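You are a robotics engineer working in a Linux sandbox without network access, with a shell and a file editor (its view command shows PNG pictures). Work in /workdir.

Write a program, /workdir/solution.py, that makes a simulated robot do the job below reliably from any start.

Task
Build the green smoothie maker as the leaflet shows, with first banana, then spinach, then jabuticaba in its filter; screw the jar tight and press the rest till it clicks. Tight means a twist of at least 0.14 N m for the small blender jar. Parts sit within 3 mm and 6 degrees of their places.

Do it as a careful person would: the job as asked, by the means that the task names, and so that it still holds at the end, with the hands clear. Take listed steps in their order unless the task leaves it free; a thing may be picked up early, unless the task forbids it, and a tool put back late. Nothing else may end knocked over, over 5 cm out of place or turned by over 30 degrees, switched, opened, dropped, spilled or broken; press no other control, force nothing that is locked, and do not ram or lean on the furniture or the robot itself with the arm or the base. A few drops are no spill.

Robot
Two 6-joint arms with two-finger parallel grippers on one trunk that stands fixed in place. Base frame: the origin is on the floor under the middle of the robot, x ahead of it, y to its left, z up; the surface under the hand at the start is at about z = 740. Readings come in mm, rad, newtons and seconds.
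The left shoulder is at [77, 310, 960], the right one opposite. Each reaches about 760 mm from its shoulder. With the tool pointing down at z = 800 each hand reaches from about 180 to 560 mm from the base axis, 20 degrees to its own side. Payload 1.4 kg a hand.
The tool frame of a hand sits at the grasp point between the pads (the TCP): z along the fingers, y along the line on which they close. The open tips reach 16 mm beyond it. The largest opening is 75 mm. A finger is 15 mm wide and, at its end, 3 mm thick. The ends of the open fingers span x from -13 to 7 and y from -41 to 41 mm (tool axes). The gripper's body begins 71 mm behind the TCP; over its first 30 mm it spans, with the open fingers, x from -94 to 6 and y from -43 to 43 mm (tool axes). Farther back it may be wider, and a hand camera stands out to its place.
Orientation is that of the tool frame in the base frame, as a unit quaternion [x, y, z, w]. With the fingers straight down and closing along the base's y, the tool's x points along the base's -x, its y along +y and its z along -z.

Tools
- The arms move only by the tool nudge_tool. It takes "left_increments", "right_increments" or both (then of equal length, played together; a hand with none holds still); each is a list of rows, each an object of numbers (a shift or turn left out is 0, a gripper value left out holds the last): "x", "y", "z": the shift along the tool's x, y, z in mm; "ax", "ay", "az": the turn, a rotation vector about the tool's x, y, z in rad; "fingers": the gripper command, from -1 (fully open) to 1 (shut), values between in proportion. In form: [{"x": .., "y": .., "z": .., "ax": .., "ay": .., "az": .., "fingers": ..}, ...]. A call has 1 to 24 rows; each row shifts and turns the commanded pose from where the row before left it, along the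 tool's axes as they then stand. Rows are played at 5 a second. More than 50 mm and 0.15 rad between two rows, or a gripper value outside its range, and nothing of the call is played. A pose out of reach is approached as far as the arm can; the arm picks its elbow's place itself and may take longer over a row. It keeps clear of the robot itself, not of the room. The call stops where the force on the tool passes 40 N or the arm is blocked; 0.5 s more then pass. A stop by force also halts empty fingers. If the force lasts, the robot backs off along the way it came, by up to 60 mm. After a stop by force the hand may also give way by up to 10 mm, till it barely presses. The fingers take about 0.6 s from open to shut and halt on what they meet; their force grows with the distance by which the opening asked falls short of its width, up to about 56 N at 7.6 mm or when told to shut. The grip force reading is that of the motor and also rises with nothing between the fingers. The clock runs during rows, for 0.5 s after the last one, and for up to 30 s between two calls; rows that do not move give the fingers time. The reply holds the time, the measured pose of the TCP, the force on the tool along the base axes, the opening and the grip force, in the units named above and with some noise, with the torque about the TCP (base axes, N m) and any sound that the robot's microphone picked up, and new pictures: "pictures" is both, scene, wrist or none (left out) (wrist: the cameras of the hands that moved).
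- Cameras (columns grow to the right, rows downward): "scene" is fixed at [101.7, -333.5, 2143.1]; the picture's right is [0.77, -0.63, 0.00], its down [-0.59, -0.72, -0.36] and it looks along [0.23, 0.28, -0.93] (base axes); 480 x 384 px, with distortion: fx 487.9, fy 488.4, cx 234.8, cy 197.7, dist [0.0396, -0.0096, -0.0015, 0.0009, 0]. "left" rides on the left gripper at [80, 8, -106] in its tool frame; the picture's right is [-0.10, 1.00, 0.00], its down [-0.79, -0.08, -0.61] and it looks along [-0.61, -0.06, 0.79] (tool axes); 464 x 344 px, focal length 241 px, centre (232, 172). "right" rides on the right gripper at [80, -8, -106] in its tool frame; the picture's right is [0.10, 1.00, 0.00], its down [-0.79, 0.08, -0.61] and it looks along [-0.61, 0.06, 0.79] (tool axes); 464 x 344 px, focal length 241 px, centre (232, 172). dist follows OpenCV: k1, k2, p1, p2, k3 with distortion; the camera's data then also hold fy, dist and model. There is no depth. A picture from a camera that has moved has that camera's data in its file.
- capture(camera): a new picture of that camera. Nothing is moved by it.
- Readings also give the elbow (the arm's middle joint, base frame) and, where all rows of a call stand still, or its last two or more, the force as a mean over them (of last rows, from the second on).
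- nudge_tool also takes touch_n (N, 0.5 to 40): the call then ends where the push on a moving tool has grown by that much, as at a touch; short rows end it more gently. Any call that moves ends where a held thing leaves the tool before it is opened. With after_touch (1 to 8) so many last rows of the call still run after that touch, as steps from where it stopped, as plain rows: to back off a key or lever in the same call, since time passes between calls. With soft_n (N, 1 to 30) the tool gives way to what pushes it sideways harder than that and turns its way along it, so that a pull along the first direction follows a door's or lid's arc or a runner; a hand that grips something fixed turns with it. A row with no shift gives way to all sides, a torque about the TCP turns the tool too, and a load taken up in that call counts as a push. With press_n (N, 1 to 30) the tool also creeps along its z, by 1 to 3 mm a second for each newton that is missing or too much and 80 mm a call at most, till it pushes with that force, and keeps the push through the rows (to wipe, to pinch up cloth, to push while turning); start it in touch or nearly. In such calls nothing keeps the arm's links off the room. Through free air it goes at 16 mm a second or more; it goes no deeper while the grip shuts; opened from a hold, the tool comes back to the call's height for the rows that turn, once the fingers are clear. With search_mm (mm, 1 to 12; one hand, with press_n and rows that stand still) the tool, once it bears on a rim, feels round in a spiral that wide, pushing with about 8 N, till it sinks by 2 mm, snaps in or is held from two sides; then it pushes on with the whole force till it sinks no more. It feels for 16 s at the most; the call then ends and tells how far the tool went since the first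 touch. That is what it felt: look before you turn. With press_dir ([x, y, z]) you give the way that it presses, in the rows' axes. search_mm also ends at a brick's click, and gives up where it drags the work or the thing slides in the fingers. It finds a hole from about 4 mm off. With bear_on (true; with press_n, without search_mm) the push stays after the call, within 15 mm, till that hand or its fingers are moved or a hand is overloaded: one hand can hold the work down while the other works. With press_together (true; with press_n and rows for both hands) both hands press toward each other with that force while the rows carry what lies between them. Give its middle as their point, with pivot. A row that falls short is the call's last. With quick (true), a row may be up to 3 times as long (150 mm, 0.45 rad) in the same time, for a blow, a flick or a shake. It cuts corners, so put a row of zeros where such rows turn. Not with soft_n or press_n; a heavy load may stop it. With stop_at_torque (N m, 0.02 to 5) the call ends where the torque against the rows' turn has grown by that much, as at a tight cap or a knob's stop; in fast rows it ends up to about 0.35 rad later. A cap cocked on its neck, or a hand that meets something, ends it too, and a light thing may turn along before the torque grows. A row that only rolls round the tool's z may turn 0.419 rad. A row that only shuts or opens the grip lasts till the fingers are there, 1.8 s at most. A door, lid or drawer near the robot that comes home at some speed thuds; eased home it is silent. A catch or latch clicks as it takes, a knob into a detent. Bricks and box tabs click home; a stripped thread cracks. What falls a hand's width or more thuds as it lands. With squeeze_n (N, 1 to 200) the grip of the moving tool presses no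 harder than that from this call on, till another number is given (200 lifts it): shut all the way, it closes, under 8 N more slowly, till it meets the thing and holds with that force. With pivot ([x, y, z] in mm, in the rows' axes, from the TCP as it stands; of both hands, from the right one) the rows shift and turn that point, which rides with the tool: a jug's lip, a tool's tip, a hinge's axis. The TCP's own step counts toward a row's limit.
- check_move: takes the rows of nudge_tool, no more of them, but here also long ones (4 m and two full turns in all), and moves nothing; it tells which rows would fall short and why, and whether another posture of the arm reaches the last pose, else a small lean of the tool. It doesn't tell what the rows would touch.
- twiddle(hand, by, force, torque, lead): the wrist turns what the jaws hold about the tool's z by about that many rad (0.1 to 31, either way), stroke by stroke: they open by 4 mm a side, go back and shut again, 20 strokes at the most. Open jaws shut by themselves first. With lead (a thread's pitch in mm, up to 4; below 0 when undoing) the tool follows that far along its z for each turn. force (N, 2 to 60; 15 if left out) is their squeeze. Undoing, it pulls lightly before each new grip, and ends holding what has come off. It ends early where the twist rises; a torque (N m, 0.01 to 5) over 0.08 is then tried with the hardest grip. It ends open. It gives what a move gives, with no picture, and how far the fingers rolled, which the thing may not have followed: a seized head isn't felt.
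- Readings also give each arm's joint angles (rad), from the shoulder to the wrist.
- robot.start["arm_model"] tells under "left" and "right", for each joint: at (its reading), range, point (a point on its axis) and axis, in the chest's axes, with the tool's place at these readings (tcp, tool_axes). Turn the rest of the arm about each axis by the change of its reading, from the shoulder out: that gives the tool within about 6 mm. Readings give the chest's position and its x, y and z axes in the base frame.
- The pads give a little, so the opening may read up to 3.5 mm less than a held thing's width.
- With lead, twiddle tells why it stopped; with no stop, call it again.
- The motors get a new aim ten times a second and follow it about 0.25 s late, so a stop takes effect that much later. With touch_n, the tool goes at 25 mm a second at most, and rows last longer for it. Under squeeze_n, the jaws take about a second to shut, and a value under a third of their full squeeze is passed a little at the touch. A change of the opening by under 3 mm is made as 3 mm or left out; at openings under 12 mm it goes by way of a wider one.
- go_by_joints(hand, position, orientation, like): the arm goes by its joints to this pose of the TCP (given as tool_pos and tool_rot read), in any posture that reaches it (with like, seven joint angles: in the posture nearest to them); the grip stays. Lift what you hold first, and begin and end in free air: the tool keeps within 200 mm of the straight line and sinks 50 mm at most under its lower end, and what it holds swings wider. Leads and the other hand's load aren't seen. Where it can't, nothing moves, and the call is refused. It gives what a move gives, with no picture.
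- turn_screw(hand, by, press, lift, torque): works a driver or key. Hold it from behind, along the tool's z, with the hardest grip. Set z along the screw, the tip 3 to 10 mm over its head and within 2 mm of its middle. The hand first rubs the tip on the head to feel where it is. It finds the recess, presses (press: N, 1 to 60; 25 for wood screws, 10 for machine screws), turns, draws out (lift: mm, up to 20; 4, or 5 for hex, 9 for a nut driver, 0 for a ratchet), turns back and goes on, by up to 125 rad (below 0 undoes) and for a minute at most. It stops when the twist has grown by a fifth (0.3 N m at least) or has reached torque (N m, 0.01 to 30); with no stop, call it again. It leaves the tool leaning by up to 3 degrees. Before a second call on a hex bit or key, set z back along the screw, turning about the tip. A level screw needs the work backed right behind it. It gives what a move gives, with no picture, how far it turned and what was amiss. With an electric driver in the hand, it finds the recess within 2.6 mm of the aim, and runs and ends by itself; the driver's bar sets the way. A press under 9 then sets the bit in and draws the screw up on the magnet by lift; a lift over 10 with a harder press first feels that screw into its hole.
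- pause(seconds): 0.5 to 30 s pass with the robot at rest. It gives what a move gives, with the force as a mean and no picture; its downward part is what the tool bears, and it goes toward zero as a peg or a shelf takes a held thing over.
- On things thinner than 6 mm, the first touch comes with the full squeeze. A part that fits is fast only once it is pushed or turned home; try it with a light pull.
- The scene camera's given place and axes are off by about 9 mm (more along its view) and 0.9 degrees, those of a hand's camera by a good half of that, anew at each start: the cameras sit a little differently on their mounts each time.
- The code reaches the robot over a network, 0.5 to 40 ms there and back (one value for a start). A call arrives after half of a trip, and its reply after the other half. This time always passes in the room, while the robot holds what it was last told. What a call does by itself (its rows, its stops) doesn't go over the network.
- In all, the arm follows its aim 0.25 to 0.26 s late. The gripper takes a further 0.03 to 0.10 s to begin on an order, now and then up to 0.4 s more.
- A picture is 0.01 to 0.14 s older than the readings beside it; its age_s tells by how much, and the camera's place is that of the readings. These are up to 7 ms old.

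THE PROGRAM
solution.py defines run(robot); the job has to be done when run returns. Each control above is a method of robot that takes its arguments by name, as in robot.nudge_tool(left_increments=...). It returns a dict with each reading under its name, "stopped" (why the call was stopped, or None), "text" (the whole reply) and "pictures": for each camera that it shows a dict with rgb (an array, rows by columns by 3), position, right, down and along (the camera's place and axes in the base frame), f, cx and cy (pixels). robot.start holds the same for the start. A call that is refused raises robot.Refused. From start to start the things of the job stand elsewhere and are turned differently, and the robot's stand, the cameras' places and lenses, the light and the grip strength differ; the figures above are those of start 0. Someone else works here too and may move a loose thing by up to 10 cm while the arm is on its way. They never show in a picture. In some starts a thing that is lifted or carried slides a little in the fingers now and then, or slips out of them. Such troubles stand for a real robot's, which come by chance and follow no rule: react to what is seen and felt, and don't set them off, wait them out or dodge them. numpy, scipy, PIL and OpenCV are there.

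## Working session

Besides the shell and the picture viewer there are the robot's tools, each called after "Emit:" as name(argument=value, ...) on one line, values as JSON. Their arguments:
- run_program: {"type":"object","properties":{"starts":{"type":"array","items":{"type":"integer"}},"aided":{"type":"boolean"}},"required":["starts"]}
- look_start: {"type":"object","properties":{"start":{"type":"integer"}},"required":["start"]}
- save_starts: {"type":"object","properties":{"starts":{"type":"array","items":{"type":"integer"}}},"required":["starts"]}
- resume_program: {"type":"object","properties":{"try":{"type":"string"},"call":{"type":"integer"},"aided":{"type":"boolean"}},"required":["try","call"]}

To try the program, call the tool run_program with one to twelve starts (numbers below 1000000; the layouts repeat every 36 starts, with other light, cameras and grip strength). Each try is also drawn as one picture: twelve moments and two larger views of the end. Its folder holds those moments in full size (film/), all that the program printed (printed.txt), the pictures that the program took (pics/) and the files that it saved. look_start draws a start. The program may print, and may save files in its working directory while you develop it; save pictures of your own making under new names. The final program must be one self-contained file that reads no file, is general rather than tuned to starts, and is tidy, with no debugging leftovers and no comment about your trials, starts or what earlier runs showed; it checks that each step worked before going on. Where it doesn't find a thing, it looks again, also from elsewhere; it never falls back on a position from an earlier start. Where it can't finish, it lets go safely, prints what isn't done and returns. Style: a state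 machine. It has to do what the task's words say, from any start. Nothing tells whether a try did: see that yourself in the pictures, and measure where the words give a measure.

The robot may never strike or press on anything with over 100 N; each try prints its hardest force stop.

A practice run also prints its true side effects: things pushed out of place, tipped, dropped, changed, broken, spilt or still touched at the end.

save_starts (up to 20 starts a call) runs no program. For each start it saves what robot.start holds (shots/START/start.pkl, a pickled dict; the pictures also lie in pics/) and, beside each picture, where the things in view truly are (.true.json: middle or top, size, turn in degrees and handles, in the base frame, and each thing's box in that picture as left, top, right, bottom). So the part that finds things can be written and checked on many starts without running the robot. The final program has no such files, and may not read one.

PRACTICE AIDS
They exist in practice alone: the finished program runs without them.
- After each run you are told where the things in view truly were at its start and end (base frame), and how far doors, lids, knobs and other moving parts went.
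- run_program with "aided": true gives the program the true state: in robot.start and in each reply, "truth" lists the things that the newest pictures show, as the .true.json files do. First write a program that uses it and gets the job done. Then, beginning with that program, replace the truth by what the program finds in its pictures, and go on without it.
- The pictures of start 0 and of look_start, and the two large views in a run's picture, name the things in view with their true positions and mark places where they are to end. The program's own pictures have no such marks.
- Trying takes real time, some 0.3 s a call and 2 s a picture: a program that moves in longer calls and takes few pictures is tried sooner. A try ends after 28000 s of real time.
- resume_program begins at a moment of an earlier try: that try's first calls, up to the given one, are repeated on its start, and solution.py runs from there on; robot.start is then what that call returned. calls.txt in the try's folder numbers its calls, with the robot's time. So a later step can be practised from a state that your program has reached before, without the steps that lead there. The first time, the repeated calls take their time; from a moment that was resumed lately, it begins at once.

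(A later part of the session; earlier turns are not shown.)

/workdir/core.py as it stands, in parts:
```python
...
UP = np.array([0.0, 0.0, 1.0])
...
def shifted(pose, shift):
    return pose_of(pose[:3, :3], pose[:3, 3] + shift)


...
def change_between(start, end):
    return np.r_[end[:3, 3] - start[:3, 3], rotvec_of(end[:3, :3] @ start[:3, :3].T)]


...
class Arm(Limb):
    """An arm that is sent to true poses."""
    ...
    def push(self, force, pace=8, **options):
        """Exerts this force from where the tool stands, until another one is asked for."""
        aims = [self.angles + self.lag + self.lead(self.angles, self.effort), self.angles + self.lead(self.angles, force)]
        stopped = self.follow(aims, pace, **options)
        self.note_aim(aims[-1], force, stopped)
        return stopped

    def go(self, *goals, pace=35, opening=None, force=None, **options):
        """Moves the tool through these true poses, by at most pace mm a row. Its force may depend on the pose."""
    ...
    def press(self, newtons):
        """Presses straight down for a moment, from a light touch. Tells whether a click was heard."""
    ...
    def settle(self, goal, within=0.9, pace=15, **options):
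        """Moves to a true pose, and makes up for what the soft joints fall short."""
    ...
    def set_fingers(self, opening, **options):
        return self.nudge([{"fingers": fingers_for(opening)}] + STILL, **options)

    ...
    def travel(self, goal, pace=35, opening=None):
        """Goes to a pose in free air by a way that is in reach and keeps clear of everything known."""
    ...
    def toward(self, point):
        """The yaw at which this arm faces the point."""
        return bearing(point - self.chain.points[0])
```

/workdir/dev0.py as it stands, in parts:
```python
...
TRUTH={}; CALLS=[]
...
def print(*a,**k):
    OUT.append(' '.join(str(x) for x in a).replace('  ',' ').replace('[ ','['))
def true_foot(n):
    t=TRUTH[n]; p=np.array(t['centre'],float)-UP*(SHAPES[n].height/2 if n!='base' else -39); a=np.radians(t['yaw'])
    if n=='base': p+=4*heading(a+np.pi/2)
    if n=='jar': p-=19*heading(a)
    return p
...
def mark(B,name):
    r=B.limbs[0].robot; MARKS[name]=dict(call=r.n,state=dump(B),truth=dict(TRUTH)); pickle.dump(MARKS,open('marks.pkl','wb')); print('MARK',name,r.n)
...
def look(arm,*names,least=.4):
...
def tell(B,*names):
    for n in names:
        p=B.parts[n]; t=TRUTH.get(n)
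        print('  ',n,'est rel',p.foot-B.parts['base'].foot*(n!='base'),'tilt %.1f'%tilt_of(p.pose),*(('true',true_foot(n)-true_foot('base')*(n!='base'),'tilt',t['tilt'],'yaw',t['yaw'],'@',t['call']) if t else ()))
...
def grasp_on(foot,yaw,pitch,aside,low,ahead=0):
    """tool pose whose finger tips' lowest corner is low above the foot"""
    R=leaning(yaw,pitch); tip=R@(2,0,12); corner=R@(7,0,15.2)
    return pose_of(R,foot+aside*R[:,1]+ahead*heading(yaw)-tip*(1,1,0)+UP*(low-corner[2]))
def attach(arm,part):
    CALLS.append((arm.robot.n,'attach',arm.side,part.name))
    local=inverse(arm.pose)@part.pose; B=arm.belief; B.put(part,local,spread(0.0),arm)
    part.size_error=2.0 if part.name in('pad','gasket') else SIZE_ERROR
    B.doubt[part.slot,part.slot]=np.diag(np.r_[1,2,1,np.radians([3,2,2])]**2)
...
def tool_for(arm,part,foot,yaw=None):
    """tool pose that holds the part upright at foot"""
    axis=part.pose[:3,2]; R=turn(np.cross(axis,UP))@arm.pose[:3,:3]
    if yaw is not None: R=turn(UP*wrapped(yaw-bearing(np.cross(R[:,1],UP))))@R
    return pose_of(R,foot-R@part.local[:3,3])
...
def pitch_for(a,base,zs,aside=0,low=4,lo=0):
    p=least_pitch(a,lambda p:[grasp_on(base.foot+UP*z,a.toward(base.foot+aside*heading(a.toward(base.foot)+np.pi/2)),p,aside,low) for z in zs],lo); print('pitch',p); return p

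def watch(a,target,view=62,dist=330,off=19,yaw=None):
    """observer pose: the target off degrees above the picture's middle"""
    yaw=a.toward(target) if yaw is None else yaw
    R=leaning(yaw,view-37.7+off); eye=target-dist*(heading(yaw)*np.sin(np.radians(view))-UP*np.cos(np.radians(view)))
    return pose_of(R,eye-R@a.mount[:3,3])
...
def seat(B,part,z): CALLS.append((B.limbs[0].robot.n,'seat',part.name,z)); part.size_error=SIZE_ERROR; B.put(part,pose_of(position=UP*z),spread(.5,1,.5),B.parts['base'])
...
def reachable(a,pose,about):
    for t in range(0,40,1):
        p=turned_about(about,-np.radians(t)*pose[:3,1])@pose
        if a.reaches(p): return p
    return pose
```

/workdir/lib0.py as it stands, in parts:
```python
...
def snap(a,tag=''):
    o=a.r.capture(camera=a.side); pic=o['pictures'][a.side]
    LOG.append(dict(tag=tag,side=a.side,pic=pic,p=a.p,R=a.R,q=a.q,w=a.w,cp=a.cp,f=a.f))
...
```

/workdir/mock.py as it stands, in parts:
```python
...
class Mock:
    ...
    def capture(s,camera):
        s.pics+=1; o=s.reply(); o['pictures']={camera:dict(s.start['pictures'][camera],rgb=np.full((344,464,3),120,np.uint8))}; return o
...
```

```bash
cd /workdir && cat src/e_arm.py
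```

```text
# ---------------------------------------------------------------- moving an arm

STILL = [{}, {}]
OPEN = 75.0

# Balls (tool x, y, z and radius) that fill the camera with its stalk, the gripper's body and the wrist.
HAND = np.array([(80, 0, -106, 22), (40, 0, -115, 14), (-44, 0, -125, 42), (-44, 0, -175, 42), (-44, 0, -225, 42)]
                + [(x, y, -84, 16) for x in (-8, -44, -80) for y in (-38, 0, 38)], float)


class Trouble(Exception):
    """Something did not go as it should."""


def fingers_for(opening):
    return float(np.clip(1 - 2 * opening / OPEN, -1, 1))


def between(start, goal, share):
    return displaced(start, share * change_between(start, goal))


def rows_along(poses, times):
    """Rows for nudge_tool that ease along the poses, which take these times (in rows) to reach."""
    count = int(times[-1] + 2.5)
    speeds = np.minimum(np.minimum(np.arange(count) + 1, count - np.arange(count)), 3)
    marks = np.interp(np.cumsum(speeds) / speeds.sum() * times[-1], times, np.arange(len(poses))) * (1 - 1e-9)
    stops = poses[:1] + [between(poses[int(mark)], poses[int(mark) + 1], mark % 1) for mark in marks]
    steps = [change_between(np.eye(4), inverse(start) @ goal) for start, goal in zip(stops, stops[1:])]
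    return [dict(zip(("x", "y", "z", "ax", "ay", "az"), step)) for step in steps]


class Arm(Limb):
    """An arm that is sent to true poses."""
    STICTION = np.array([0.0049, 0.0055, 0.0045, 0.0045, 0.0035, 0.0035])   # rad by which a joint trails its aim
    STIFFNESS = np.array([80, 80, 80, 12, 12, 12]) * 1000.0                # N mm per rad
    FLEX = np.array([0.1, 0.065, 0.16, 0, 0, 0])                           # share by which the links give as well

    def __init__(self, robot, side, slot):
        super().__init__(side, robot.start, slot)
        self.robot, self.belief, self.reply = robot, None, robot.start
        self.lag, self.effort = np.zeros(6), np.zeros(3)

    def nudge(self, rows, **options):
        """Plays the rows, and tells why they were stopped (None if they were not)."""
        for first in range(0, len(rows), 24):
            last = first + 24 >= len(rows)
            batch = [{key: float(value) for key, value in row.items()} for row in rows[first:first + 24]]
            self.reply = self.robot.nudge_tool(**{self.side + "_increments": batch},
                                               **{k: v for k, v in options.items() if last or k != "pictures"})
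            for limb in self.belief.limbs:
                before = limb.angles
                limb.read(self.reply)
                self.belief.note_move(limb, limb.angles - before)
            stopped = self.reply["stopped"] or next((key for key in self.reply if "out of reach" in key), None)
            if stopped:
                return stopped
        return None

    def angles_for(self, goal, near=None):
        """The joint readings at which the tool truly stands at the goal, and by how much it misses that."""
        near = self.angles if near is None else near
        model_goal = goal @ inverse(self.pose) @ self.chain.forward(self.angles + self.error(self.angles))[0]
        angles, miss = self.chain.solve(model_goal, near + self.error(near), self.error(near))
        return angles - self.error(angles - self.error(near)), miss

    def reaches(self, goal):
        angles, miss = self.angles_for(goal)
        return miss < 0.5 and angles[2] > 0.75 and (np.abs(angles[:, None] - self.chain.limits) > 0.06).all()

    def lead(self, angles, force):
        """How far the motors' aim has to lead these joint angles for the tool to exert this force."""
        pose, points, axes = self.chain.forward(angles)
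        return np.cross(axes, pose[:3, 3] - points) @ force / self.STIFFNESS

    def note_aim(self, aim, force, stopped):
        """Keeps track of the motors' aim, which a stop sets back to where the arm stands."""
        self.effort = np.zeros(3) if stopped else force
        self.lag = (self.motors if stopped else aim) - self.angles - self.lead(self.angles, self.effort)

    def push(self, force, pace=8, **options):
        """Exerts this force from where the tool stands, until another one is asked for."""
        aims = [self.angles + self.lag + self.lead(self.angles, self.effort), self.angles + self.lead(self.angles, force)]
        stopped = self.follow(aims, pace, **options)
        self.note_aim(aims[-1], force, stopped)
        return stopped

    def go(self, *goals, pace=35, opening=None, force=None, **options):
        """Moves the tool through these true poses, by at most pace mm a row. Its force may depend on the pose."""
        angles, lag, effort = self.angles, self.lag, self.effort
        aims = [angles + lag + self.lead(angles, effort)]
        for start, goal in zip((self.pose, *goals), goals):
            count = int(np.linalg.norm(change_between(start, goal) * np.repeat([1, 200], 3)) / 25) + 1
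            for pose in (between(start, goal, share) for share in np.arange(1, count + 1) / count):
                ahead, miss = self.angles_for(pose, angles)
                if miss > 10:
                    raise Trouble(f"the {self.side} arm cannot reach {goal[:3, 3].round()}")
                lag = np.clip(lag + 4 * (ahead - angles), -self.STICTION, self.STICTION)
                aims.append(angles + lag + self.lead(angles, effort))
                angles, effort = ahead, force(pose) if force else effort
                aims.append(angles + lag + self.lead(angles, effort))
        stopped = self.follow(aims, pace, opening, **options)
        if np.abs(aims[-1] - aims[0]).max() > 0.12 and pace > 6:
            self.rest()
        self.note_aim(aims[-1], effort, stopped)
        self.lag = np.clip(self.lag, -self.STICTION, self.STICTION)
        return stopped

    def rows_for(self, aims, pace):
        """The rows that lead the motors' aim along these joint angles."""
        poses = [self.chain.forward(angles)[0] for angles in aims]
        steps = np.array([change_between(*pair) for pair in zip(poses, poses[1:])])
        lengths = np.c_[np.linalg.norm(steps[:, :3], axis=1), 300 * np.linalg.norm(steps[:, 3:], axis=1),
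                        280 * np.abs(np.diff(aims, axis=0))]
        return rows_along(poses, np.r_[0, np.cumsum(lengths.max(1) + 1e-3)] / pace)

    def follow(self, aims, pace, opening=None, **options):
        rows = self.rows_for(aims, pace)
        if opening is not None:
            rows[0]["fingers"] = fingers_for(opening)
        return self.nudge(rows + STILL, **options)

    def press(self, newtons):
        """Presses straight down for a moment, from a light touch. Tells whether a click was heard."""
        aim = self.angles + self.lag + self.lead(self.angles, self.effort)
        aims = np.linspace(aim, self.angles + self.lead(self.angles, -newtons * UP) * (1 + self.FLEX), 7)
        pace = max(1.4 * newtons, 12)
        stopped = self.nudge(self.rows_for(aims, pace) + 2 * STILL + self.rows_for(aims[::-1], pace) + STILL)
        self.note_aim(aim, self.effort, stopped)
        return "heard" in self.reply

    def rest(self):
        for _ in range(5):
            before = self.angles
            self.nudge([{}])
            if np.abs(self.angles - before).max() < 0.01:
                break

    def settle(self, goal, within=0.9, pace=15, **options):
        """Moves to a true pose, and makes up for what the soft joints fall short."""
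        for attempt in range(4):
            stopped = self.go(goal, pace=3 if attempt else pace, **options)
            miss = change_between(self.pose, goal)
            if stopped or np.linalg.norm(miss * (1, 1, 0.5, 50, 50, 50)) < within:
                break
        return stopped

    def set_fingers(self, opening, **options):
        return self.nudge([{"fingers": fingers_for(opening)}] + STILL, **options)

    def picture(self):
        picture = Picture(self.robot.capture(camera=self.side)["pictures"][self.side])
        for limb in self.belief.limbs:
            picture.cover_gripper(inverse(self.camera) @ limb.pose, limb.opening, PALM if limb is self else BODY)
        return picture

    def clearance(self, pose, opening=None, but=None):
        """How far the hand, with what it holds, would stay from the table and from the other parts."""
        half = (self.opening if opening is None else opening) / 2
        fingers = [(x, sign * (half + y), z, radius) for sign in (1, -1)
                   for x, y, z, radius in ((2, 1.5, 11, 4), (-2, 3, -5, 7), (-10, 4, -25, 12), (-25, 6, -50, 18))]
        balls = np.vstack([HAND, fingers])
        for part in self.belief.parts.values():
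            if part.carrier is self:
                balls = np.vstack([balls, np.c_[carry(part.local, part.shape.rims[::8]), np.zeros(len(part.shape.rims[::8]))]])
        points, radii = carry(pose, balls[:, :3]), balls[:, 3]
        gaps = points[:, 2] - np.where(radii > 12, RIB_Z - 5, TABLE_Z - 5)
        for part in self.belief.parts.values():
            if part.found and part is not but and part.carrier is not self:
                for radius, top in part.shape.bulk:
                    beyond = np.c_[np.linalg.norm(points[:, :2] - part.foot[:2], axis=1) - radius,
                                   points[:, 2] - part.foot[2] - top]
                    gaps = np.minimum(gaps, np.linalg.norm(np.maximum(beyond, 0), axis=1) + np.minimum(beyond.max(1), 0))
        return (gaps - radii).min()

    def drawn_in(self, pose):
        """The pose, or the nearest one to it toward the shoulder that is in easy reach."""
        back = -heading(self.toward(pose[:3, 3]))
        return next((p for p in (shifted(pose, back * step) for step in range(0, 200, 15)) if self.reaches(p)), pose)

    def travel(self, goal, pace=35, opening=None):
        """Goes to a pose in free air by a way that is in reach and keeps clear of everything known."""
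        start, ways = self.pose, []
        for lift in (None, 0, 40, 90, 150, 220):
            height = max(start[2, 3], goal[2, 3]) + (lift or 0)
            vias = [] if lift is None else [self.drawn_in(shifted(p, UP * (height - p[2, 3]))) for p in (start, goal)]
            stops = [start, *vias, goal]
            poses = [between(a, b, share) for a, b in zip(stops, stops[1:]) for share in np.linspace(0, 1, 9)]
            if all(self.angles_for(p)[1] < 5 for p in poses[::2]):
                ends = [(self.clearance(p), p[:3, 3]) for p in (start, goal)]
                wanted = [min(40, *(gap + 0.4 * np.linalg.norm(p[:3, 3] - at) for gap, at in ends)) for p in poses]
                ways.append((max(want - self.clearance(p) for want, p in zip(wanted, poses)), stops[1:]))
                if ways[-1][0] < 3:
                    break
        if not ways or min(way[0] for way in ways) > 25:
            raise Trouble(f"the {self.side} arm has no free way to {goal[:3, 3].round()}")
        if self.go(*min(ways, key=lambda way: way[0])[1], pace=pace, opening=opening):
            raise Trouble(f"the {self.side} arm was stopped on its way")

    def toward(self, point):
        """The yaw at which this arm faces the point."""
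        return bearing(point - self.chain.points[0])
```

```bash
cd /workdir && cat dev0.py x3.py mk.py mock.py build.sh
```

```text
# ================================================================ development harness
import pickle, base64, zlib, time
np.set_printoptions(precision=1, suppress=True, linewidth=200)
NAMES={'green motor base':'base','jar pad':'pad','impeller plate':'impeller','gasket':'gasket','filter tube':'filter','banana chunk':'banana','frozen spinach ball':'spinach','frozen jabuticaba':'jabuticaba','drive clutch':'clutch','jar collar':'collar','small blender jar':'jar','black jar lid':'lid','filler cap':'cap'}
TRUTH={}; CALLS=[]
import builtins
OUT=[]
def print(*a,**k):
    OUT.append(' '.join(str(x) for x in a).replace('  ',' ').replace('[ ','['))
def true_foot(n):
    t=TRUTH[n]; p=np.array(t['centre'],float)-UP*(SHAPES[n].height/2 if n!='base' else -39); a=np.radians(t['yaw'])
    if n=='base': p+=4*heading(a+np.pi/2)
    if n=='jar': p-=19*heading(a)
    return p
class Spy:
    def __init__(s,robot):
        s.r=robot; s.start=robot.start; s.Refused=robot.Refused; s.n=0; s.last=None; s.verbose=False; s.note(robot.start)
    def note(s,o):
        for t in o.get('truth') or []:
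            if t['name'] in NAMES: TRUTH[NAMES[t['name']]]=dict(t,call=s.n)
    def __getattr__(s,name):
        f=getattr(s.r,name)
        def call(**kw):
            o=f(**kw); s.n+=1; s.note(o); CALLS.append((s.n,name,kw,{k:v for k,v in o.items() if k not in ('pictures','truth')}))
            if name=='capture': s.last=o['pictures'][kw['camera']]
            else:
                extra=[l for l in o['text'].split('\n') if not l.startswith(('left_','right_','t:','chest','left joints','right joints','stops so far'))]
                opts={k:v for k,v in kw.items() if 'increments' not in k and k!='press_dir'}
                if s.verbose or o['stopped'] or opts or extra:
                    side='left' if 'left_increments' in kw or kw.get('hand')=='left' else 'right'
                    print('   #%d t%.0f'%(s.n,o['t']),side[0],opts,'f',np.array(o[side+'_ft_force']),'tq',np.round(o[side+'_wrist_torque'],2).tolist(),'w',o[side+'_grip_width'],'gf',o[side+'_gripper_force'],'p',np.array(o[side+'_tool_pos']),'|',' '.join(extra)[:400])
            return o
        return call
def dump(B):
    return dict(doubt=B.doubt.copy(),limbs={l.side:dict(offset=l.offset,play=l.play,slope=l.slope,seat=l.seat,motors=l.motors,lag=l.lag,effort=l.effort,mount=l.mount,given_mount=l.given_mount,chain=dict(l.chain.__dict__),angles=l.angles,reading=l.reading,opening=l.opening) for l in B.limbs},
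                parts={n:(getattr(p.carrier,'name',getattr(p.carrier,'side',None)),p.local,p.size_error) for n,p in B.parts.items()})
def restore(st,robot=None):
    arms=[]
    for i,side in enumerate(SIDES):
        a=Arm.__new__(Arm); a.effort=np.zeros(3); a.__dict__.update(st['limbs'][side]); d=a.chain; a.chain=Chain.__new__(Chain); a.chain.__dict__.update(d)
        a.side,a.slot,a.robot=side,slice(24*i,24*i+24),robot
        if robot and side+'_tool_pos' in robot.start: a.read(robot.start); a.reply=robot.start
        arms.append(a)
    B=Belief(arms); B.doubt=st['doubt'].copy(); car={**B.parts,'left':arms[0],'right':arms[1],None:None}
    for n,(c,l,e) in st['parts'].items(): B.parts[n].carrier,B.parts[n].local,B.parts[n].size_error=car[c],l,e
    for a in arms: a.belief=B
    return B
LOG=[]; MARKS={}
def mark(B,name):
    r=B.limbs[0].robot; MARKS[name]=dict(call=r.n,state=dump(B),truth=dict(TRUTH)); pickle.dump(MARKS,open('marks.pkl','wb')); print('MARK',name,r.n)
DRY=False
def look(arm,*names,least=.4):
    if DRY: arm.robot.capture(camera=arm.side); return
    B=arm.belief; pic=arm.picture(); before=dump(B); out=[]
    for n in names or [n for n,p in B.parts.items() if p.found]:
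        p=B.parts[n]
        if not p.found or B.shown_share(arm,pic,p)<(.2 if names else .45): continue
        s=B.fit(arm,pic,p); kept=B.doubt.copy(); B.loosen(p,spread(3,tilt=3 if p.carrier else .3)); w=B.fit(arm,pic,p)
        if w.share>max(s.share+.1,least): s=w; out.append('WIDE')
        else: B.doubt=kept
        out.append('%s %.2f %s'%(n[:4],s.share,(arm.camera[:3,:3]@s.change[:3]).round(1)) if names else '%s %.2f'%(n[:4],s.share))
        if s.share>least: B.accept(arm,p,s)
        elif p.carrier is None and n in TRUTH and np.linalg.norm((true_foot(n)-p.foot)[:2])>8:
            print('MOVED',n); B.put(p,pose_of(position=true_foot(n)*(1,1,0)+UP*p.shape.rests_at),spread(1,.3,.2))
    LOG.append(dict(call=arm.robot.n,side=arm.side,pic=arm.robot.last,before=before,after=dump(B),truth=dict(TRUTH),names=names))
    print('look%d #%d'%(len(LOG)-1,arm.robot.n),arm.side[0],' '.join(out))
def tell(B,*names):
    for n in names:
        p=B.parts[n]; t=TRUTH.get(n)
        print('  ',n,'est rel',p.foot-B.parts['base'].foot*(n!='base'),'tilt %.1f'%tilt_of(p.pose),*(('true',true_foot(n)-true_foot('base')*(n!='base'),'tilt',t['tilt'],'yaw',t['yaw'],'@',t['call']) if t else ()))
def begin(robot):
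    r=Spy(robot)
    if 'SAVED' in globals():
        m=pickle.loads(zlib.decompress(base64.b64decode(SAVED))); TRUTH.update({**m['truth'],**TRUTH}); r.n=m['call']; return restore(m['state'],r)
    arms=[Arm(r,s,slice(24*i,24*i+24)) for i,s in enumerate(SIDES)]; B=Belief(arms)
    for a in arms: a.belief=B; a.mount,q=fit_mount([Picture(r.start['pictures'][a.side])],a.given_mount,75)
    return B
def run(robot):
    B=begin(robot); t0=time.perf_counter()
    try: experiment(B,*B.limbs,B.parts)
    except Exception:
        import traceback; print(traceback.format_exc())
    finally: pickle.dump(LOG,open('log.pkl','wb')); pickle.dump(CALLS,open('calls.pkl','wb')); print('real s %.0f cpu %.0f'%(time.perf_counter()-t0,time.process_time())); open('log.txt','w').write('\n'.join(OUT)+'\n')
def tool(yaw,pitch,p): return pose_of(leaning(yaw,pitch),p)
def grasp_on(foot,yaw,pitch,aside,low,ahead=0):
    """tool pose whose finger tips' lowest corner is low above the foot"""
    R=leaning(yaw,pitch); tip=R@(2,0,12); corner=R@(7,0,15.2)
    return pose_of(R,foot+aside*R[:,1]+ahead*heading(yaw)-tip*(1,1,0)+UP*(low-corner[2]))
def attach(arm,part):
    CALLS.append((arm.robot.n,'attach',arm.side,part.name))
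    local=inverse(arm.pose)@part.pose; B=arm.belief; B.put(part,local,spread(0.0),arm)
    part.size_error=2.0 if part.name in('pad','gasket') else SIZE_ERROR
    B.doubt[part.slot,part.slot]=np.diag(np.r_[1,2,1,np.radians([3,2,2])]**2)
def detach(arm,part,carrier=None,dev=spread(3,tilt=3),pose=None):
    pose=part.pose if pose is None else pose
    arm.belief.put(part,inverse(carrier.pose)@pose if carrier else pose,dev,carrier)
def tool_for(arm,part,foot,yaw=None):
    """tool pose that holds the part upright at foot"""
    axis=part.pose[:3,2]; R=turn(np.cross(axis,UP))@arm.pose[:3,:3]
    if yaw is not None: R=turn(UP*wrapped(yaw-bearing(np.cross(R[:,1],UP))))@R
    return pose_of(R,foot-R@part.local[:3,3])
def least_pitch(arm,f,lo=0):
    return next(p for p in range(lo,95,2) if all(arm.reaches(g) for g in f(p)))
def survey(B,L,R,P):
    for a,p in ((L,(330,300,1000)),(R,(330,-300,1010))):
        a.go(tool(0,0,p)); a.picture()
    for n in TRUTH: B.put(P[n],pose_of(position=true_foot(n)*(1,1,0)+UP*P[n].shape.rests_at),spread(.7,.3,.2))
    look(L); look(R)
    L.go(tool(-.4,20,(440,130,990))); look(L)
    for n in TRUTH:
        if not P[n].found: B.put(P[n],pose_of(position=true_foot(n)*(1,1,0)+UP*P[n].shape.rests_at),spread(.7,.3,.2))
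def pick(a,part,pitch,aside,low,opening,squeeze,yaw=None,hover=50,ahead=0,lift=30):
    g=lambda: grasp_on(part.foot,a.toward(part.foot+aside*heading(a.toward(part.foot)+np.pi/2)) if yaw is None else yaw,pitch,aside,low,ahead)
    a.go(shifted(g(),UP*(hover+70)),shifted(g(),UP*hover),opening=opening); look(a)
    a.go(shifted(g(),UP*(part.shape.height-low+8)),pace=20); look(a,part.name)
    a.settle(g(),pace=6); look(a,part.name); print('miss',change_between(a.pose,g())[:3])
    a.set_fingers(0,squeeze_n=squeeze); attach(a,part)
    a.go(shifted(a.pose,UP*lift),pace=10); look(a,part.name); tell(a.belief,part.name)
def bring(a,part,z,high=50,looks=2,refs=('base',)):
    base=a.belief.parts['base']; yaw=a.toward(base.foot+(a.pose[:3,3]-part.foot)@a.pose[:3,1]*heading(a.toward(base.foot)+np.pi/2))
    at=lambda h: tool_for(a,part,base.foot+UP*h,yaw)
    a.go(shifted(a.pose,UP*max(0,at(z+high)[2,3]-a.pose[2,3])),at(z+high)); look(a,*refs,part.name)
    for k in range(looks):
        a.settle(at(z)); look(a,*refs,part.name); tell(a.belief,part.name)
    return at
def press(a,n,rows=10,**kw):
    return a.nudge([{}]*rows,press_n=n,press_dir=[float(x) for x in -a.reading[2,:3]],**kw)
def pitch_for(a,base,zs,aside=0,low=4,lo=0):
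    p=least_pitch(a,lambda p:[grasp_on(base.foot+UP*z,a.toward(base.foot+aside*heading(a.toward(base.foot)+np.pi/2)),p,aside,low) for z in zs],lo); print('pitch',p); return p

def watch(a,target,view=62,dist=330,off=19,yaw=None):
    """observer pose: the target off degrees above the picture's middle"""
    yaw=a.toward(target) if yaw is None else yaw
    R=leaning(yaw,view-37.7+off); eye=target-dist*(heading(yaw)*np.sin(np.radians(view))-UP*np.cos(np.radians(view)))
    return pose_of(R,eye-R@a.mount[:3,3])
def refind(a,part,pic=None):
    n=part.name
    if np.linalg.norm((true_foot(n)-part.foot)[:2])>8: print('MOVED',n); a.belief.put(part,pose_of(position=true_foot(n)*(1,1,0)+UP*part.shape.rests_at),spread(1,.3,.2))
def tamp(a,foot,pitch,opening,forces,aside=0,O=None,names=()):
    yaw=a.toward(foot); g=lambda low: corner_on(foot+UP*low,yaw,pitch,aside)
    a.go(g(25),opening=opening); look(a,'base',*names); a.go(g(6),pace=8); a.go(g(-1),pace=3)
    for n in forces:
        if a.push(-UP*n): break
        print('push',n,a.reply[a.side+'_mean force'],'miss',change_between(a.pose,g(0))[:3])
        if a.reply.get('heard'): break
    a.push(0*UP); a.go(g(40),pace=15)
def corner_on(p,yaw,pitch,aside=0):
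    R=leaning(yaw,pitch); return pose_of(R,p+aside*R[:,1]-R@(6,0,15.2))
def align(a,O,part,at,z,refs=('base',)):
    base=a.belief.parts['base']
    look(O,*refs,part.name); a.go(at(z),pace=3); look(a,*refs,part.name); tell(a.belief,part.name)
def seat(B,part,z): CALLS.append((B.limbs[0].robot.n,'seat',part.name,z)); part.size_error=SIZE_ERROR; B.put(part,pose_of(position=UP*z),spread(.5,1,.5),B.parts['base'])
def presses(a,forces,hard=0):
    for n in forces:
        if a.push(-UP*n): break
        print('push',n,a.reply[a.side+'_mean force'],'z %.1f'%a.pose[2,3])
        if a.reply.get('heard'): break
    else:
        if hard:
            pose,points,axes=a.chain.forward(a.angles); d=unit(a.yield_to(-UP)@np.cross(axes,pose[:3,3]-points))
            a.nudge([{}]*10,press_n=hard,press_dir=[float(x) for x in d@a.reading[:3,:3]]); a.lag=np.zeros(6); a.nudge(STILL); print(a.force,a.pose[2,3]); return
    a.push(0*UP)

def sink(a,O,part,at,z0,z1,refs=('base',)):
    for k in range(3):
        a.go(at(z0),pace=3); look(O,*refs,part.name); look(a,*refs,part.name); tell(a.belief,part.name)
        a.go(at(z1),pace=2); a.push(-UP*3); z=(part.foot-a.belief.parts['base'].foot)[2]; print('sunk to %.1f'%z)
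        if z<z1+3: return True
def rim_grip(foot,yaw,side,pitch,depth):
    R=turn(-side*.093*heading(yaw))@leaning(yaw,pitch); ahead=min(5.5,.55*depth)
    return pose_of(R,foot+UP*(150-depth)+side*(48.5-depth*.093)*heading(yaw+np.pi/2)+ahead*heading(yaw)-R@(7,0,15.2))
def twist(a,axis):
    return (np.array(a.reply[a.side+'_wrist_torque'])+np.cross(a.pose[:3,3]-axis,a.force)/1000)[2]
def jt(R):
    R.robot.capture(camera='left'); t=TRUTH['jar']; c=TRUTH['collar']
    return 'jar %.0f tilt %.0f coll %.0f rel %.0f %s base %.0f'%(t['yaw'],t['tilt'],c['yaw'],(t['yaw']-c['yaw'])%360,np.array(c['foot_top_z'])-832,TRUTH['base']['yaw'])
def toward_seat(base,N): return lambda pose: N*unit(base.foot+UP*6-pose[:3,3])
def tool_yaw(a): return bearing(np.cross(a.pose[:3,1],UP))
def turn_by(R,base,angle,N,pace=18):
    p0=R.pose; n=int(abs(angle)/.15)+1
    return R.go(*[turned_about(base.foot,UP*angle*(k+1)/n)@p0 for k in range(n)],force=toward_seat(base,N),pace=pace)
def regrip(R,jar,yaw,pitch,depth=7):
    y0=tool_yaw(R); R.go(*[rim_grip(jar.foot,y,-1,pitch,1) for y in np.linspace(y0,yaw,6)],pace=25)
    R.settle(rim_grip(jar.foot,yaw,-1,pitch,depth),pace=5); p=R.pose; R.set_fingers(0); ch=change_between(p,R.pose); print('  closing moved',ch[:3]@p[:3,:3].T@np.eye(3) if 0 else ch[:3],np.degrees(ch[3:]))
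def reachable(a,pose,about):
    for t in range(0,40,1):
        p=turned_about(about,-np.radians(t)*pose[:3,1])@pose
        if a.reaches(p): return p
    return pose
def experiment(B,L,R,P):
    base=P['base']; jar=P['jar']; f=P['filter']; refs=('base','collar')
    seat(B,f,26); yb=R.toward(base.foot)
    def ft(n):
        R.robot.capture(camera='left'); t=TRUTH[n]; return '%s off %s z %s tilt %d size %s'%(n,np.array(t['centre'][:2])-TRUTH['collar']['centre'][:2],np.array(t['foot_top_z'])-832,t['tilt'],t['size'])
    g=lambda up: corner_on(base.foot+UP*(165+up),yb,50)
    R.go(g(30),opening=34); look(R,'filter','jar',least=.25); R.settle(g(5),pace=6); look(R,'filter','jar',least=.25); look(L,*refs,'filter',least=.25); R.go(g(-1),pace=3); R.push(-UP*2); print(ft('filter'))
    p=R.pose; R.press(24); print(ft('filter'),change_between(p,R.pose)[:3]); R.push(0*UP); R.go(g(40),pace=10); mark(B,'filter pressed')
    for n,low,pk in (('banana',27,None),('spinach',10,25),('jabuticaba',9,25)):
        q=P[n]; pitch=pitch_for(R,base,(150,175),low=low,lo=30); pk=pk or pitch; yaw=R.toward(q.foot); g=lambda: grasp_on(q.foot,yaw,pk,0,low)
        R.travel(grasp_on(q.foot,yaw,15,0,low+110),opening=48); look(R)
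        R.go(shifted(g(),UP*45),pace=20); look(R,n); R.settle(g(),pace=6); look(R,n); tell(B,n)
        R.set_fingers(0,squeeze_n=3.5); attach(R,q); R.go(shifted(R.pose,UP*40),pace=10); look(R,n); tell(B,n); print('in hand',q.local[:3,3])
        if n!='banana':
            c=carry(q.local,UP*q.shape.radius); q.local=grasp=inverse(grasp_on(np.zeros(3),0,pitch,0,low)); q.local[:3,3]=c-q.local[:3,2]*q.shape.radius
        at=lambda h: reachable(R,tool_for(R,q,base.foot+UP*h,yb) if n=='banana' else pose_of(leaning(yb,pitch),base.foot+UP*h-leaning(yb,pitch)@q.local[:3,3]),base.foot+UP*h)
        R.travel(at(205)); look(L,*refs,n); R.settle(at(172),pace=6); look(L,*refs,'filter',n,least=.25); look(R,'filter','jar',n,least=.25); R.go(at(171),pace=3); print(ft(n)); tell(B,n)
        R.go(at(152 if n=='banana' else 161),pace=2); print(ft(n)); R.set_fingers(42); R.go(shifted(R.pose,UP*35),pace=10); print(ft(n)); q.local=None; q.carrier=None; look(L,*refs); mark(B,n+' in')
# mk.py run mark exp.py... : build solution.py that resumes from a mark
import sys,pickle,glob,zlib,base64,subprocess
run=glob.glob('runs/%s*'%sys.argv[1])[0]; m=pickle.load(open(run+'/marks.pkl','rb'))[sys.argv[2]]
open('saved.py','w').write('SAVED=%r\n'%base64.b64encode(zlib.compress(pickle.dumps(m))))
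subprocess.run(['./build.sh','dev0.py','saved.py']+sys.argv[3:]); print(run,'call',m['call'])
# mock.py [start] : dry-runs solution.py (dev build) on an ideal robot without pictures
import sys,pickle,json,numpy as np,os,shutil,tempfile
G={'__name__':'m'}; exec(open('/workdir/solution.py').read(),G); from scipy.spatial.transform import Rotation
class Mock:
    Refused=type('Refused',(Exception,),{})
    def __init__(s,n):
        s.start=st=pickle.load(open('/workdir/shots/%d/start.pkl'%n,'rb')); s.t=0; s.calls=s.pics=0
        st['truth']=json.load(open('/workdir/shots/%d/pics/000_scene.true.json'%n))['things']
        s.ch={k:G['Chain'](st['arm_model'][k],np.array(st['chest position'])) for k in G['SIDES']}; s.q={k:c.home.copy() for k,c in s.ch.items()}; s.w={k:75. for k in s.q}
        if 'SAVED' in G:
            m=pickle.loads(G['zlib'].decompress(G['base64'].b64decode(G['SAVED'])))
            for k in s.q: s.q[k]=m['state']['limbs'][k]['motors']; s.w[k]=m['state']['limbs'][k]['opening']
            s.start={**st,**s.reply(),'truth':[]}
        s.aim={k:s.ch[k].forward(s.q[k])[0] for k in s.q}
    def reply(s):
        o={'t':s.t,'stopped':None,'text':'','pictures':s.start['pictures']}
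        for k,q in s.q.items():
            T=s.ch[k].forward(q)[0]; o.update({k+'_tool_pos':T[:3,3].round(1),k+'_tool_rot':Rotation.from_matrix(T[:3,:3]).as_quat(),k+'_joint angles':np.insert(q,2,0),k+'_grip_width':s.w[k],k+'_gripper_force':0,k+'_ft_force':[0,0,0],k+'_mean force':[0,0,0],k+'_wrist_torque':[0,0,0]})
        return o
    def nudge_tool(s,**kw):
        s.calls+=1
        for k in s.q:
            for r in kw.get(k+'_increments',[]):
                d=np.array([r.get(a,0) for a in('x','y','z','ax','ay','az')]); assert np.linalg.norm(d[:3])<=50 and np.linalg.norm(d[3:])<=.15,d
                s.aim[k]=s.aim[k]@G['displaced'](np.eye(4),d); s.q[k],miss=s.ch[k].solve(s.aim[k],s.q[k],0); s.t+=.2
                if 'fingers' in r: s.w[k]=(1-r['fingers'])*37.5
        s.t+=.5; return s.reply()
    def capture(s,camera):
        s.pics+=1; o=s.reply(); o['pictures']={camera:dict(s.start['pictures'][camera],rgb=np.full((344,464,3),120,np.uint8))}; return o
if __name__=='__main__':
    os.chdir(tempfile.mkdtemp()); G['DRY']=True; r=Mock(int(sys.argv[1])); G['run'](r)
    print('\n'.join(l[:200] for l in G['OUT'] if '-v' in sys.argv or not l.startswith(('look','  #','  '))or 'File' in l)); print('sim t %.0f calls %d pics %d'%(r.t,r.calls,r.pics))
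#!/bin/bash
# build.sh [extra files...] -> solution.py (dev build when extras are given)
cd /workdir; cat src/[a-z]_*.py "$@" > solution.py; cat src/[a-z]_*.py > core.py; python3 -m py_compile solution.py
```

```bash
cd /workdir && cp x3.py x_fruit.py && cat > x3.py <<'E'
def experiment(B,L,R,P):
    base=P['base']; jar=P['jar']; q=P['lid']; refs=('base','collar')
    def ft(n):
        R.robot.capture(camera='right'); R.robot.capture(camera='left'); t=TRUTH[n]; return '%s off %s z %s tilt %d jar %s'%(n,np.array(t['centre'][:2])-true_foot('jar')[:2],np.array(t['foot_top_z'])-832,t['tilt'],(TRUTH['jar']['tilt'],TRUTH['jar']['foot_top_z'],TRUTH['jar']['yaw']))
    R.travel(watch(R,base.foot+UP*140,view=66,dist=350,yaw=.8),opening=75); look(R,*refs,'jar','filter',least=.25)
    low=15; pitch=pitch_for(L,base,(172,192),low=low,lo=30); yaw=L.toward(q.foot); g=lambda: grasp_on(q.foot,yaw,pitch,0,low); yb=L.toward(base.foot)
    L.travel(grasp_on(q.foot,yaw,20,0,low+110),opening=66); look(L)
    L.go(shifted(g(),UP*35),pace=20); look(L,'lid'); L.settle(g(),pace=6); look(L,'lid'); tell(B,'lid')
    L.set_fingers(0,squeeze_n=50); attach(L,q); L.go(shifted(L.pose,UP*40),pace=10); look(L,'lid'); tell(B,'lid'); print('in hand',q.local[:3,3])
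    at=lambda h: reachable(L,tool_for(L,q,base.foot+UP*h,yb),base.foot+UP*h)
    L.travel(at(215)); look(R,*refs,'jar','lid',least=.25); look(L,'jar','lid',least=.25); L.settle(at(188),pace=6); look(R,*refs,'jar','lid',least=.25); look(L,'jar','lid',least=.25); L.go(at(187),pace=3); print(ft('lid')); tell(B,'lid'); mark(B,'lid over')
    L.go(at(173),pace=2); L.push(-UP*3); print(ft('lid')); tell(B,'lid'); look(R,*refs,'jar','lid',least=.25); tell(B,'lid'); mark(B,'lid on')
    for n in (8,12,16,20,24):
        p=L.pose; h=L.press(n); print(n,h,ft('lid'),change_between(p,L.pose)[:3])
        if h: break
    L.push(0*UP); L.set_fingers(66); seat(B,q,172); L.go(shifted(L.pose,UP*30),pace=10); look(R,*refs,'jar','lid',least=.25); tell(B,'lid'); print(ft('lid')); mark(B,'lid in')
E
python3 mk.py 035 'jabuticaba in' x3.py && python3 mock.py 1
```

```text
runs/035_start1 call 579
pitch 40
in hand [21.1 -0.2 29.5]
lid off [18.7 194.6] z [-84. -57.] tilt 0 jar (0, [862.0, 1012.0], -66.0)
MARK lid over 608
lid off [18.7 194.6] z [-84. -57.] tilt 0 jar (0, [862.0, 1012.0], -66.0)
MARK lid on 613
8 False lid off [18.7 194.6] z [-84. -57.] tilt 0 jar (0, [862.0, 1012.0], -66.0) [-0. -0. -0.]
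12 False lid off [18.7 194.6] z [-84. -57.] tilt 0 jar (0, [862.0, 1012.0], -66.0) [0. 0. 0.]
16 False lid off [18.7 194.6] z [-84. -57.] tilt 0 jar (0, [862.0, 1012.0], -66.0) [0. -0. -0.]
20 False lid off [18.7 194.6] z [-84. -57.] tilt 0 jar (0, [862.0, 1012.0], -66.0) [0. -0. -0.]
24 False lid off [18.7 194.6] z [-84. -57.] tilt 0 jar (0, [862.0, 1012.0], -66.0) [0. -0. -0.]
lid off [18.7 194.6] z [-84. -57.] tilt 0 jar (0, [862.0, 1012.0], -66.0)
MARK lid in 635
real s 1 cpu 1
sim t 72 calls 29 pics 27
```

Emit:
resume_program(try="035_start1", call=579, aided=true)

```text
start 1: the program ran to its end; ended at 945 s after 47 calls; force stops 0; side effects: none; picture: runs/036_start1/film.png
truly, at the start (base frame, mm): green motor base middle [545.0, 54.0, 793.0], turned -78.0 degrees; jar pad middle [462.0, 385.0, 758.0], turned -91.0 degrees; impeller plate middle [353.0, 362.0, 759.0], turned -91.0 degrees; gasket middle [459.0, 250.0, 757.0], turned -91.0 degrees; filter tube middle [456.0, -384.0, 817.0], turned -93.0 degrees; banana chunk middle [341.0, -208.0, 768.0], turned -93.0 degrees; frozen spinach ball middle [336.0, -293.0, 764.0], turned -93.0 degrees; frozen jabuticaba middle [331.0, -378.0, 763.0], turned -93.0 degrees; drive clutch middle [344.0, 227.0, 756.0], turned -91.0 degrees; jar collar middle [570.0, 384.0, 769.0], turned -91.0 degrees; small blender jar middle [543.0, -263.0, 823.0], turned -93.0 degrees; black jar lid middle [567.0, 249.0, 761.0], turned -91.0 degrees; filler cap middle [551.0, -390.0, 762.0], turned -93.0 degrees; beige fruit board middle [441.0, -298.0, 746.0], turned -93.0 degrees; grey draining board middle [460.0, 315.0, 747.0], turned -91.0 degrees
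truly, at the end (base frame, mm): green motor base middle [545.0, 54.0, 793.0], turned -78.0 degrees; impeller plate middle [547.0, 54.0, 865.0], turned -137.0 degrees; gasket middle [548.0, 53.0, 860.0], turned -106.0 degrees; filter tube middle [548.0, 52.0, 927.0], turned -47.0 degrees; banana chunk middle [546.0, 53.0, 896.0], turned -76.0 degrees; frozen spinach ball middle [548.0, 51.0, 930.0], turned -60.0 degrees; frozen jabuticaba middle [550.0, 51.0, 958.0], turned -43.0 degrees; jar collar middle [549.0, 54.0, 859.0], turned -142.0 degrees; small blender jar middle [556.0, 37.0, 937.0], turned -66.0 degrees; black jar lid middle [549.0, 54.0, 1018.0], turned -112.0 degrees; filler cap middle [551.0, -390.0, 762.0], turned -93.0 degrees; blender leaflet middle [798.0, 250.0, 873.0], turned -96.0 degrees; beige fruit board middle [441.0, -298.0, 746.0], turned -93.0 degrees; grey draining board middle [460.0, 315.0, 747.0], turned -91.0 degrees
```

```bash
cd /workdir && cat runs/036_start1/log.txt
```

```text
look0 #582 r coll 0.48 [2.8 -2.9 1.8] jar 0.19 [8.8 10.8 -7.3] filt 0.15 [-1.4 -2.6 1.4]
pitch 40
look1 #585 l lid 0.80
look2 #588 l lid 0.43 [-0.4 0.3 0.5]
look3 #590 l lid 0.64 [0.1 -0. -0.9]
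  lid est rel [17.9 193.8 -85.2] tilt 0.1 true [18.1 194.2 -84.5] tilt 0 yaw -91.0 @ 590
  #591 t902 l {'squeeze_n': 50} f [0.2 0.1 1.1] tq [-0.06, 0.06, -0.01] w 46.7 gf 45.8 p [559.5 244.4 792.6] | 
look4 #594 l lid 0.73 [0.5 -0.7 0.2]
  lid est rel [14.5 193.4 -50.7] tilt 1.2 true [15.1 192.2 -50.5] tilt 1 yaw -91.0 @ 594
in hand [14.7 0.1 27.4]
look5 #597 r coll 0.55 [-0.6 -0.6 1. ] jar 0.20 [-1.4 -1.8 0.8] lid 0.79 [3.3 0.3 -3.1]
look6 #598 l jar 0.52 [-1.3 0.4 2.1] lid 0.79 [-0.4 0.1 0.1]
look7 #601 r coll 0.56 [-1.1 -1.1 1.5] jar 0.22 [-2.8 -2.8 2.2] lid 0.79 [1.4 1.5 -0.1]
look8 #602 l WIDE jar 0.36 [-6.  4.8 9.5] lid 0.76 [-0.2 0.1 0.1]
lid off [-1.3 -0.4] z [187. 215.] tilt 0 jar (0, [862.0, 1012.0], -66.0)
  lid est rel [-0.4  0.5 186.9] tilt 0.2 true [-1.9 -0.8 187.5] tilt 0 yaw -112.0 @ 605
MARK lid over 605
lid off [-0.3 -0.4] z [173. 202.] tilt 1 jar (0, [862.0, 1012.0], -66.0)
  lid est rel [0.6  0.3 172.5] tilt 0.2 true [-0.9 -0.8 173.5] tilt 1 yaw -112.0 @ 609
look9 #610 r coll 0.58 [-1.1 -0.9 1.2] jar 0.34 [8.2 14.3 -7.3] lid 0.79 [0.9 1. 0.5]
  lid est rel [0.8  0.6 173.3] tilt 0.3 true [-0.9 -0.8 173.5] tilt 1 yaw -112.0 @ 610
MARK lid on 610
8 False lid off [-0.3 -0.4] z [174. 201.] tilt 0 jar (0, [862.0, 1012.0], -66.0) [-0.1 -1.1 -0.4]
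12 False lid off [-0.3 -0.4] z [173. 201.] tilt 0 jar (0, [862.0, 1012.0], -66.0) [0.  0.6 -0. ]
  #617 t938 l {} f [0.5 -0.7 2.9] tq [-0.1, -0.08, 0.04] w 46.7 gf 45.9 p [538.9  47.3 1050.5] | heard: snap
16 True lid off [-0.3 -0.4] z [172. 200.] tilt 0 jar (0, [862.0, 1013.0], -66.0) [0.4 -0.7 -1. ]
look10 #624 r coll 0.59 [-1.1 -1.1 1.2] jar 0.37 [12.4 14. -10. ] lid 0.76 [1.3 1.3 -0.3]
  lid est rel [0.5  0.7 172.2] tilt 0.2 true [0.1 -0.8 172.5] tilt 0 yaw -112.0 @ 624
lid off [0.7 -0.4] z [173. 200.] tilt 0 jar (0, [862.0, 1012.0], -66.0)
MARK lid in 626
real s 110 cpu 4
```

View /workdir/runs/036_start1/film.png

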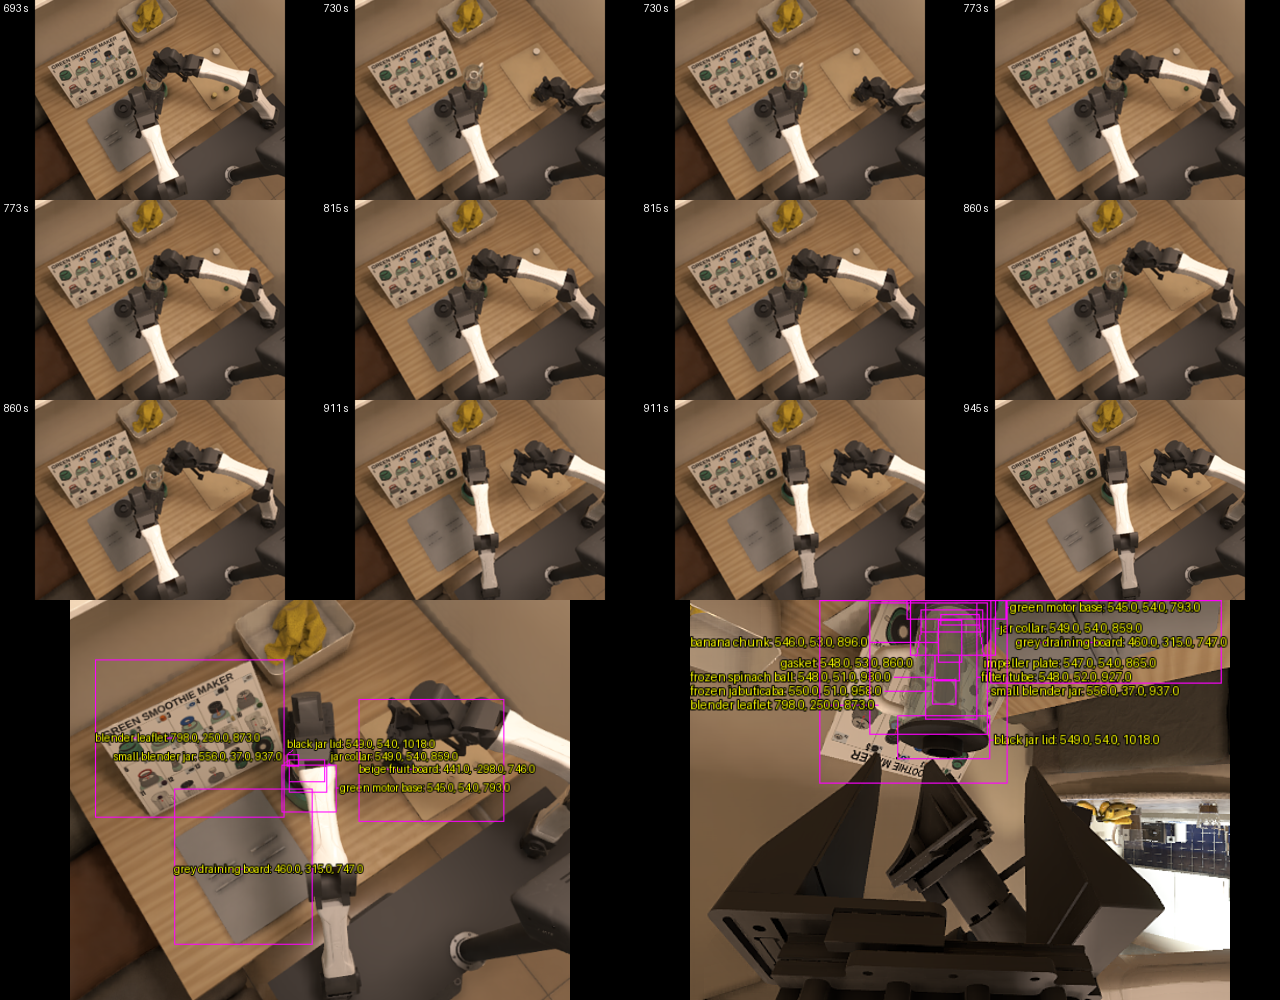

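```bash
cd /workdir && cp x3.py x_lid.py
cat > x3.py <<'E'
def experiment(B,L,R,P):
    base=P['base']; jar=P['jar']; q=P['cap']; refs=('base','collar')
    def ft(n):
        R.robot.capture(camera='right'); R.robot.capture(camera='left'); t=TRUTH[n]; return '%s off %s z %s tilt %d jar %s'%(n,np.array(t['centre'][:2])-TRUTH['lid']['centre'][:2],np.array(t['foot_top_z'])-832,t['tilt'],(TRUTH['jar']['tilt'],TRUTH['jar']['foot_top_z'],TRUTH['jar']['yaw']))
    L.travel(watch(L,base.foot+UP*160,view=66,dist=350,yaw=-.8),opening=75); look(L,*refs,'lid',least=.3)
    low=17; pitch=pitch_for(R,base,(186,206),low=low,lo=30); yaw=R.toward(q.foot); g=lambda: grasp_on(q.foot,yaw,pitch,0,low); yb=R.toward(base.foot)
    R.travel(grasp_on(q.foot,yaw,20,0,low+110),opening=60); look(R)
    R.go(shifted(g(),UP*35),pace=20); look(R,'cap'); R.settle(g(),pace=6); look(R,'cap'); tell(B,'cap')
    R.set_fingers(0,squeeze_n=50); attach(R,q); R.go(shifted(R.pose,UP*40),pace=10); look(R,'cap'); tell(B,'cap'); print('in hand',q.local[:3,3])
    at=lambda h: reachable(R,tool_for(R,q,base.foot+UP*h,yb),base.foot+UP*h)
    R.travel(at(230)); look(L,*refs,'lid','cap',least=.3); look(R,'lid','cap',least=.3); R.settle(at(206),pace=6); look(L,*refs,'lid','cap',least=.3); look(R,'lid','cap',least=.3); R.go(at(205),pace=3); print(ft('cap')); tell(B,'cap'); mark(B,'cap over')
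    R.go(at(187),pace=2); R.push(-UP*3); print(ft('cap')); tell(B,'cap'); look(L,*refs,'lid','cap',least=.3); tell(B,'cap'); mark(B,'cap on')
    for n in (8,12,16,20,24):
        p=R.pose; h=R.press(n); print(n,h,ft('cap'),change_between(p,R.pose)[:3])
        if h: break
    R.push(0*UP); R.set_fingers(60); seat(B,q,186); R.go(shifted(R.pose,UP*30),pace=10); look(L,*refs,'lid','cap',least=.3); tell(B,'cap'); print(ft('cap')); mark(B,'cap in')
    R.travel(watch(R,base.foot+UP*110,view=62,dist=350,yaw=.8),opening=75); look(R); look(L)
E
python3 mk.py 036 'lid in' x3.py && python3 mock.py 1
```

```text
runs/036_start1 call 626
pitch 54
in hand [19.9 0.4 25.8]
cap off [ 2. -444.] z [-84. -56.] tilt 0 jar (0, [862.0, 1012.0], -66.0)
MARK cap over 657
cap off [ 2. -444.] z [-84. -56.] tilt 0 jar (0, [862.0, 1012.0], -66.0)
MARK cap on 663
8 False cap off [ 2. -444.] z [-84. -56.] tilt 0 jar (0, [862.0, 1012.0], -66.0) [-0. 0. 0.]
12 False cap off [ 2. -444.] z [-84. -56.] tilt 0 jar (0, [862.0, 1012.0], -66.0) [0. -0. -0.]
16 False cap off [ 2. -444.] z [-84. -56.] tilt 0 jar (0, [862.0, 1012.0], -66.0) [-0. 0. 0.]
20 False cap off [ 2. -444.] z [-84. -56.] tilt 0 jar (0, [862.0, 1012.0], -66.0) [-0. 0. 0.]
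24 False cap off [ 2. -444.] z [-84. -56.] tilt 0 jar (0, [862.0, 1012.0], -66.0) [-0. 0. 0.]
cap off [ 2. -444.] z [-84. -56.] tilt 0 jar (0, [862.0, 1012.0], -66.0)
MARK cap in 685
real s 1 cpu 1
sim t 83 calls 34 pics 29
```

Emit:
resume_program(try="036_start1", call=626, aided=true)

```text
start 1: the program ran to its end; ended at 1008 s after 48 calls; force stops 0; side effects: none; picture: runs/037_start1/film.png
truly, at the start (base frame, mm): green motor base middle [545.0, 54.0, 793.0], turned -78.0 degrees; jar pad middle [462.0, 385.0, 758.0], turned -91.0 degrees; impeller plate middle [353.0, 362.0, 759.0], turned -91.0 degrees; gasket middle [459.0, 250.0, 757.0], turned -91.0 degrees; filter tube middle [456.0, -384.0, 817.0], turned -93.0 degrees; banana chunk middle [341.0, -208.0, 768.0], turned -93.0 degrees; frozen spinach ball middle [336.0, -293.0, 764.0], turned -93.0 degrees; frozen jabuticaba middle [331.0, -378.0, 763.0], turned -93.0 degrees; drive clutch middle [344.0, 227.0, 756.0], turned -91.0 degrees; jar collar middle [570.0, 384.0, 769.0], turned -91.0 degrees; small blender jar middle [543.0, -263.0, 823.0], turned -93.0 degrees; black jar lid middle [567.0, 249.0, 761.0], turned -91.0 degrees; filler cap middle [551.0, -390.0, 762.0], turned -93.0 degrees; beige fruit board middle [441.0, -298.0, 746.0], turned -93.0 degrees; grey draining board middle [460.0, 315.0, 747.0], turned -91.0 degrees
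truly, at the end (base frame, mm): green motor base middle [545.0, 54.0, 793.0], turned -78.0 degrees; gasket middle [547.0, 53.0, 860.0], turned -106.0 degrees; filter tube middle [548.0, 52.0, 927.0], turned -47.0 degrees; banana chunk middle [546.0, 53.0, 896.0], turned -76.0 degrees; frozen spinach ball middle [548.0, 51.0, 930.0], turned -60.0 degrees; frozen jabuticaba middle [550.0, 51.0, 958.0], turned -43.0 degrees; jar collar middle [548.0, 54.0, 859.0], turned -142.0 degrees; small blender jar middle [556.0, 37.0, 937.0], turned -66.0 degrees; black jar lid middle [548.0, 54.0, 1018.0], turned -112.0 degrees; filler cap middle [548.0, 54.0, 1034.0], turned -47.0 degrees; grey draining board middle [460.0, 315.0, 747.0], turned -91.0 degrees; beige fruit board middle [441.0, -298.0, 746.0], turned -93.0 degrees
```

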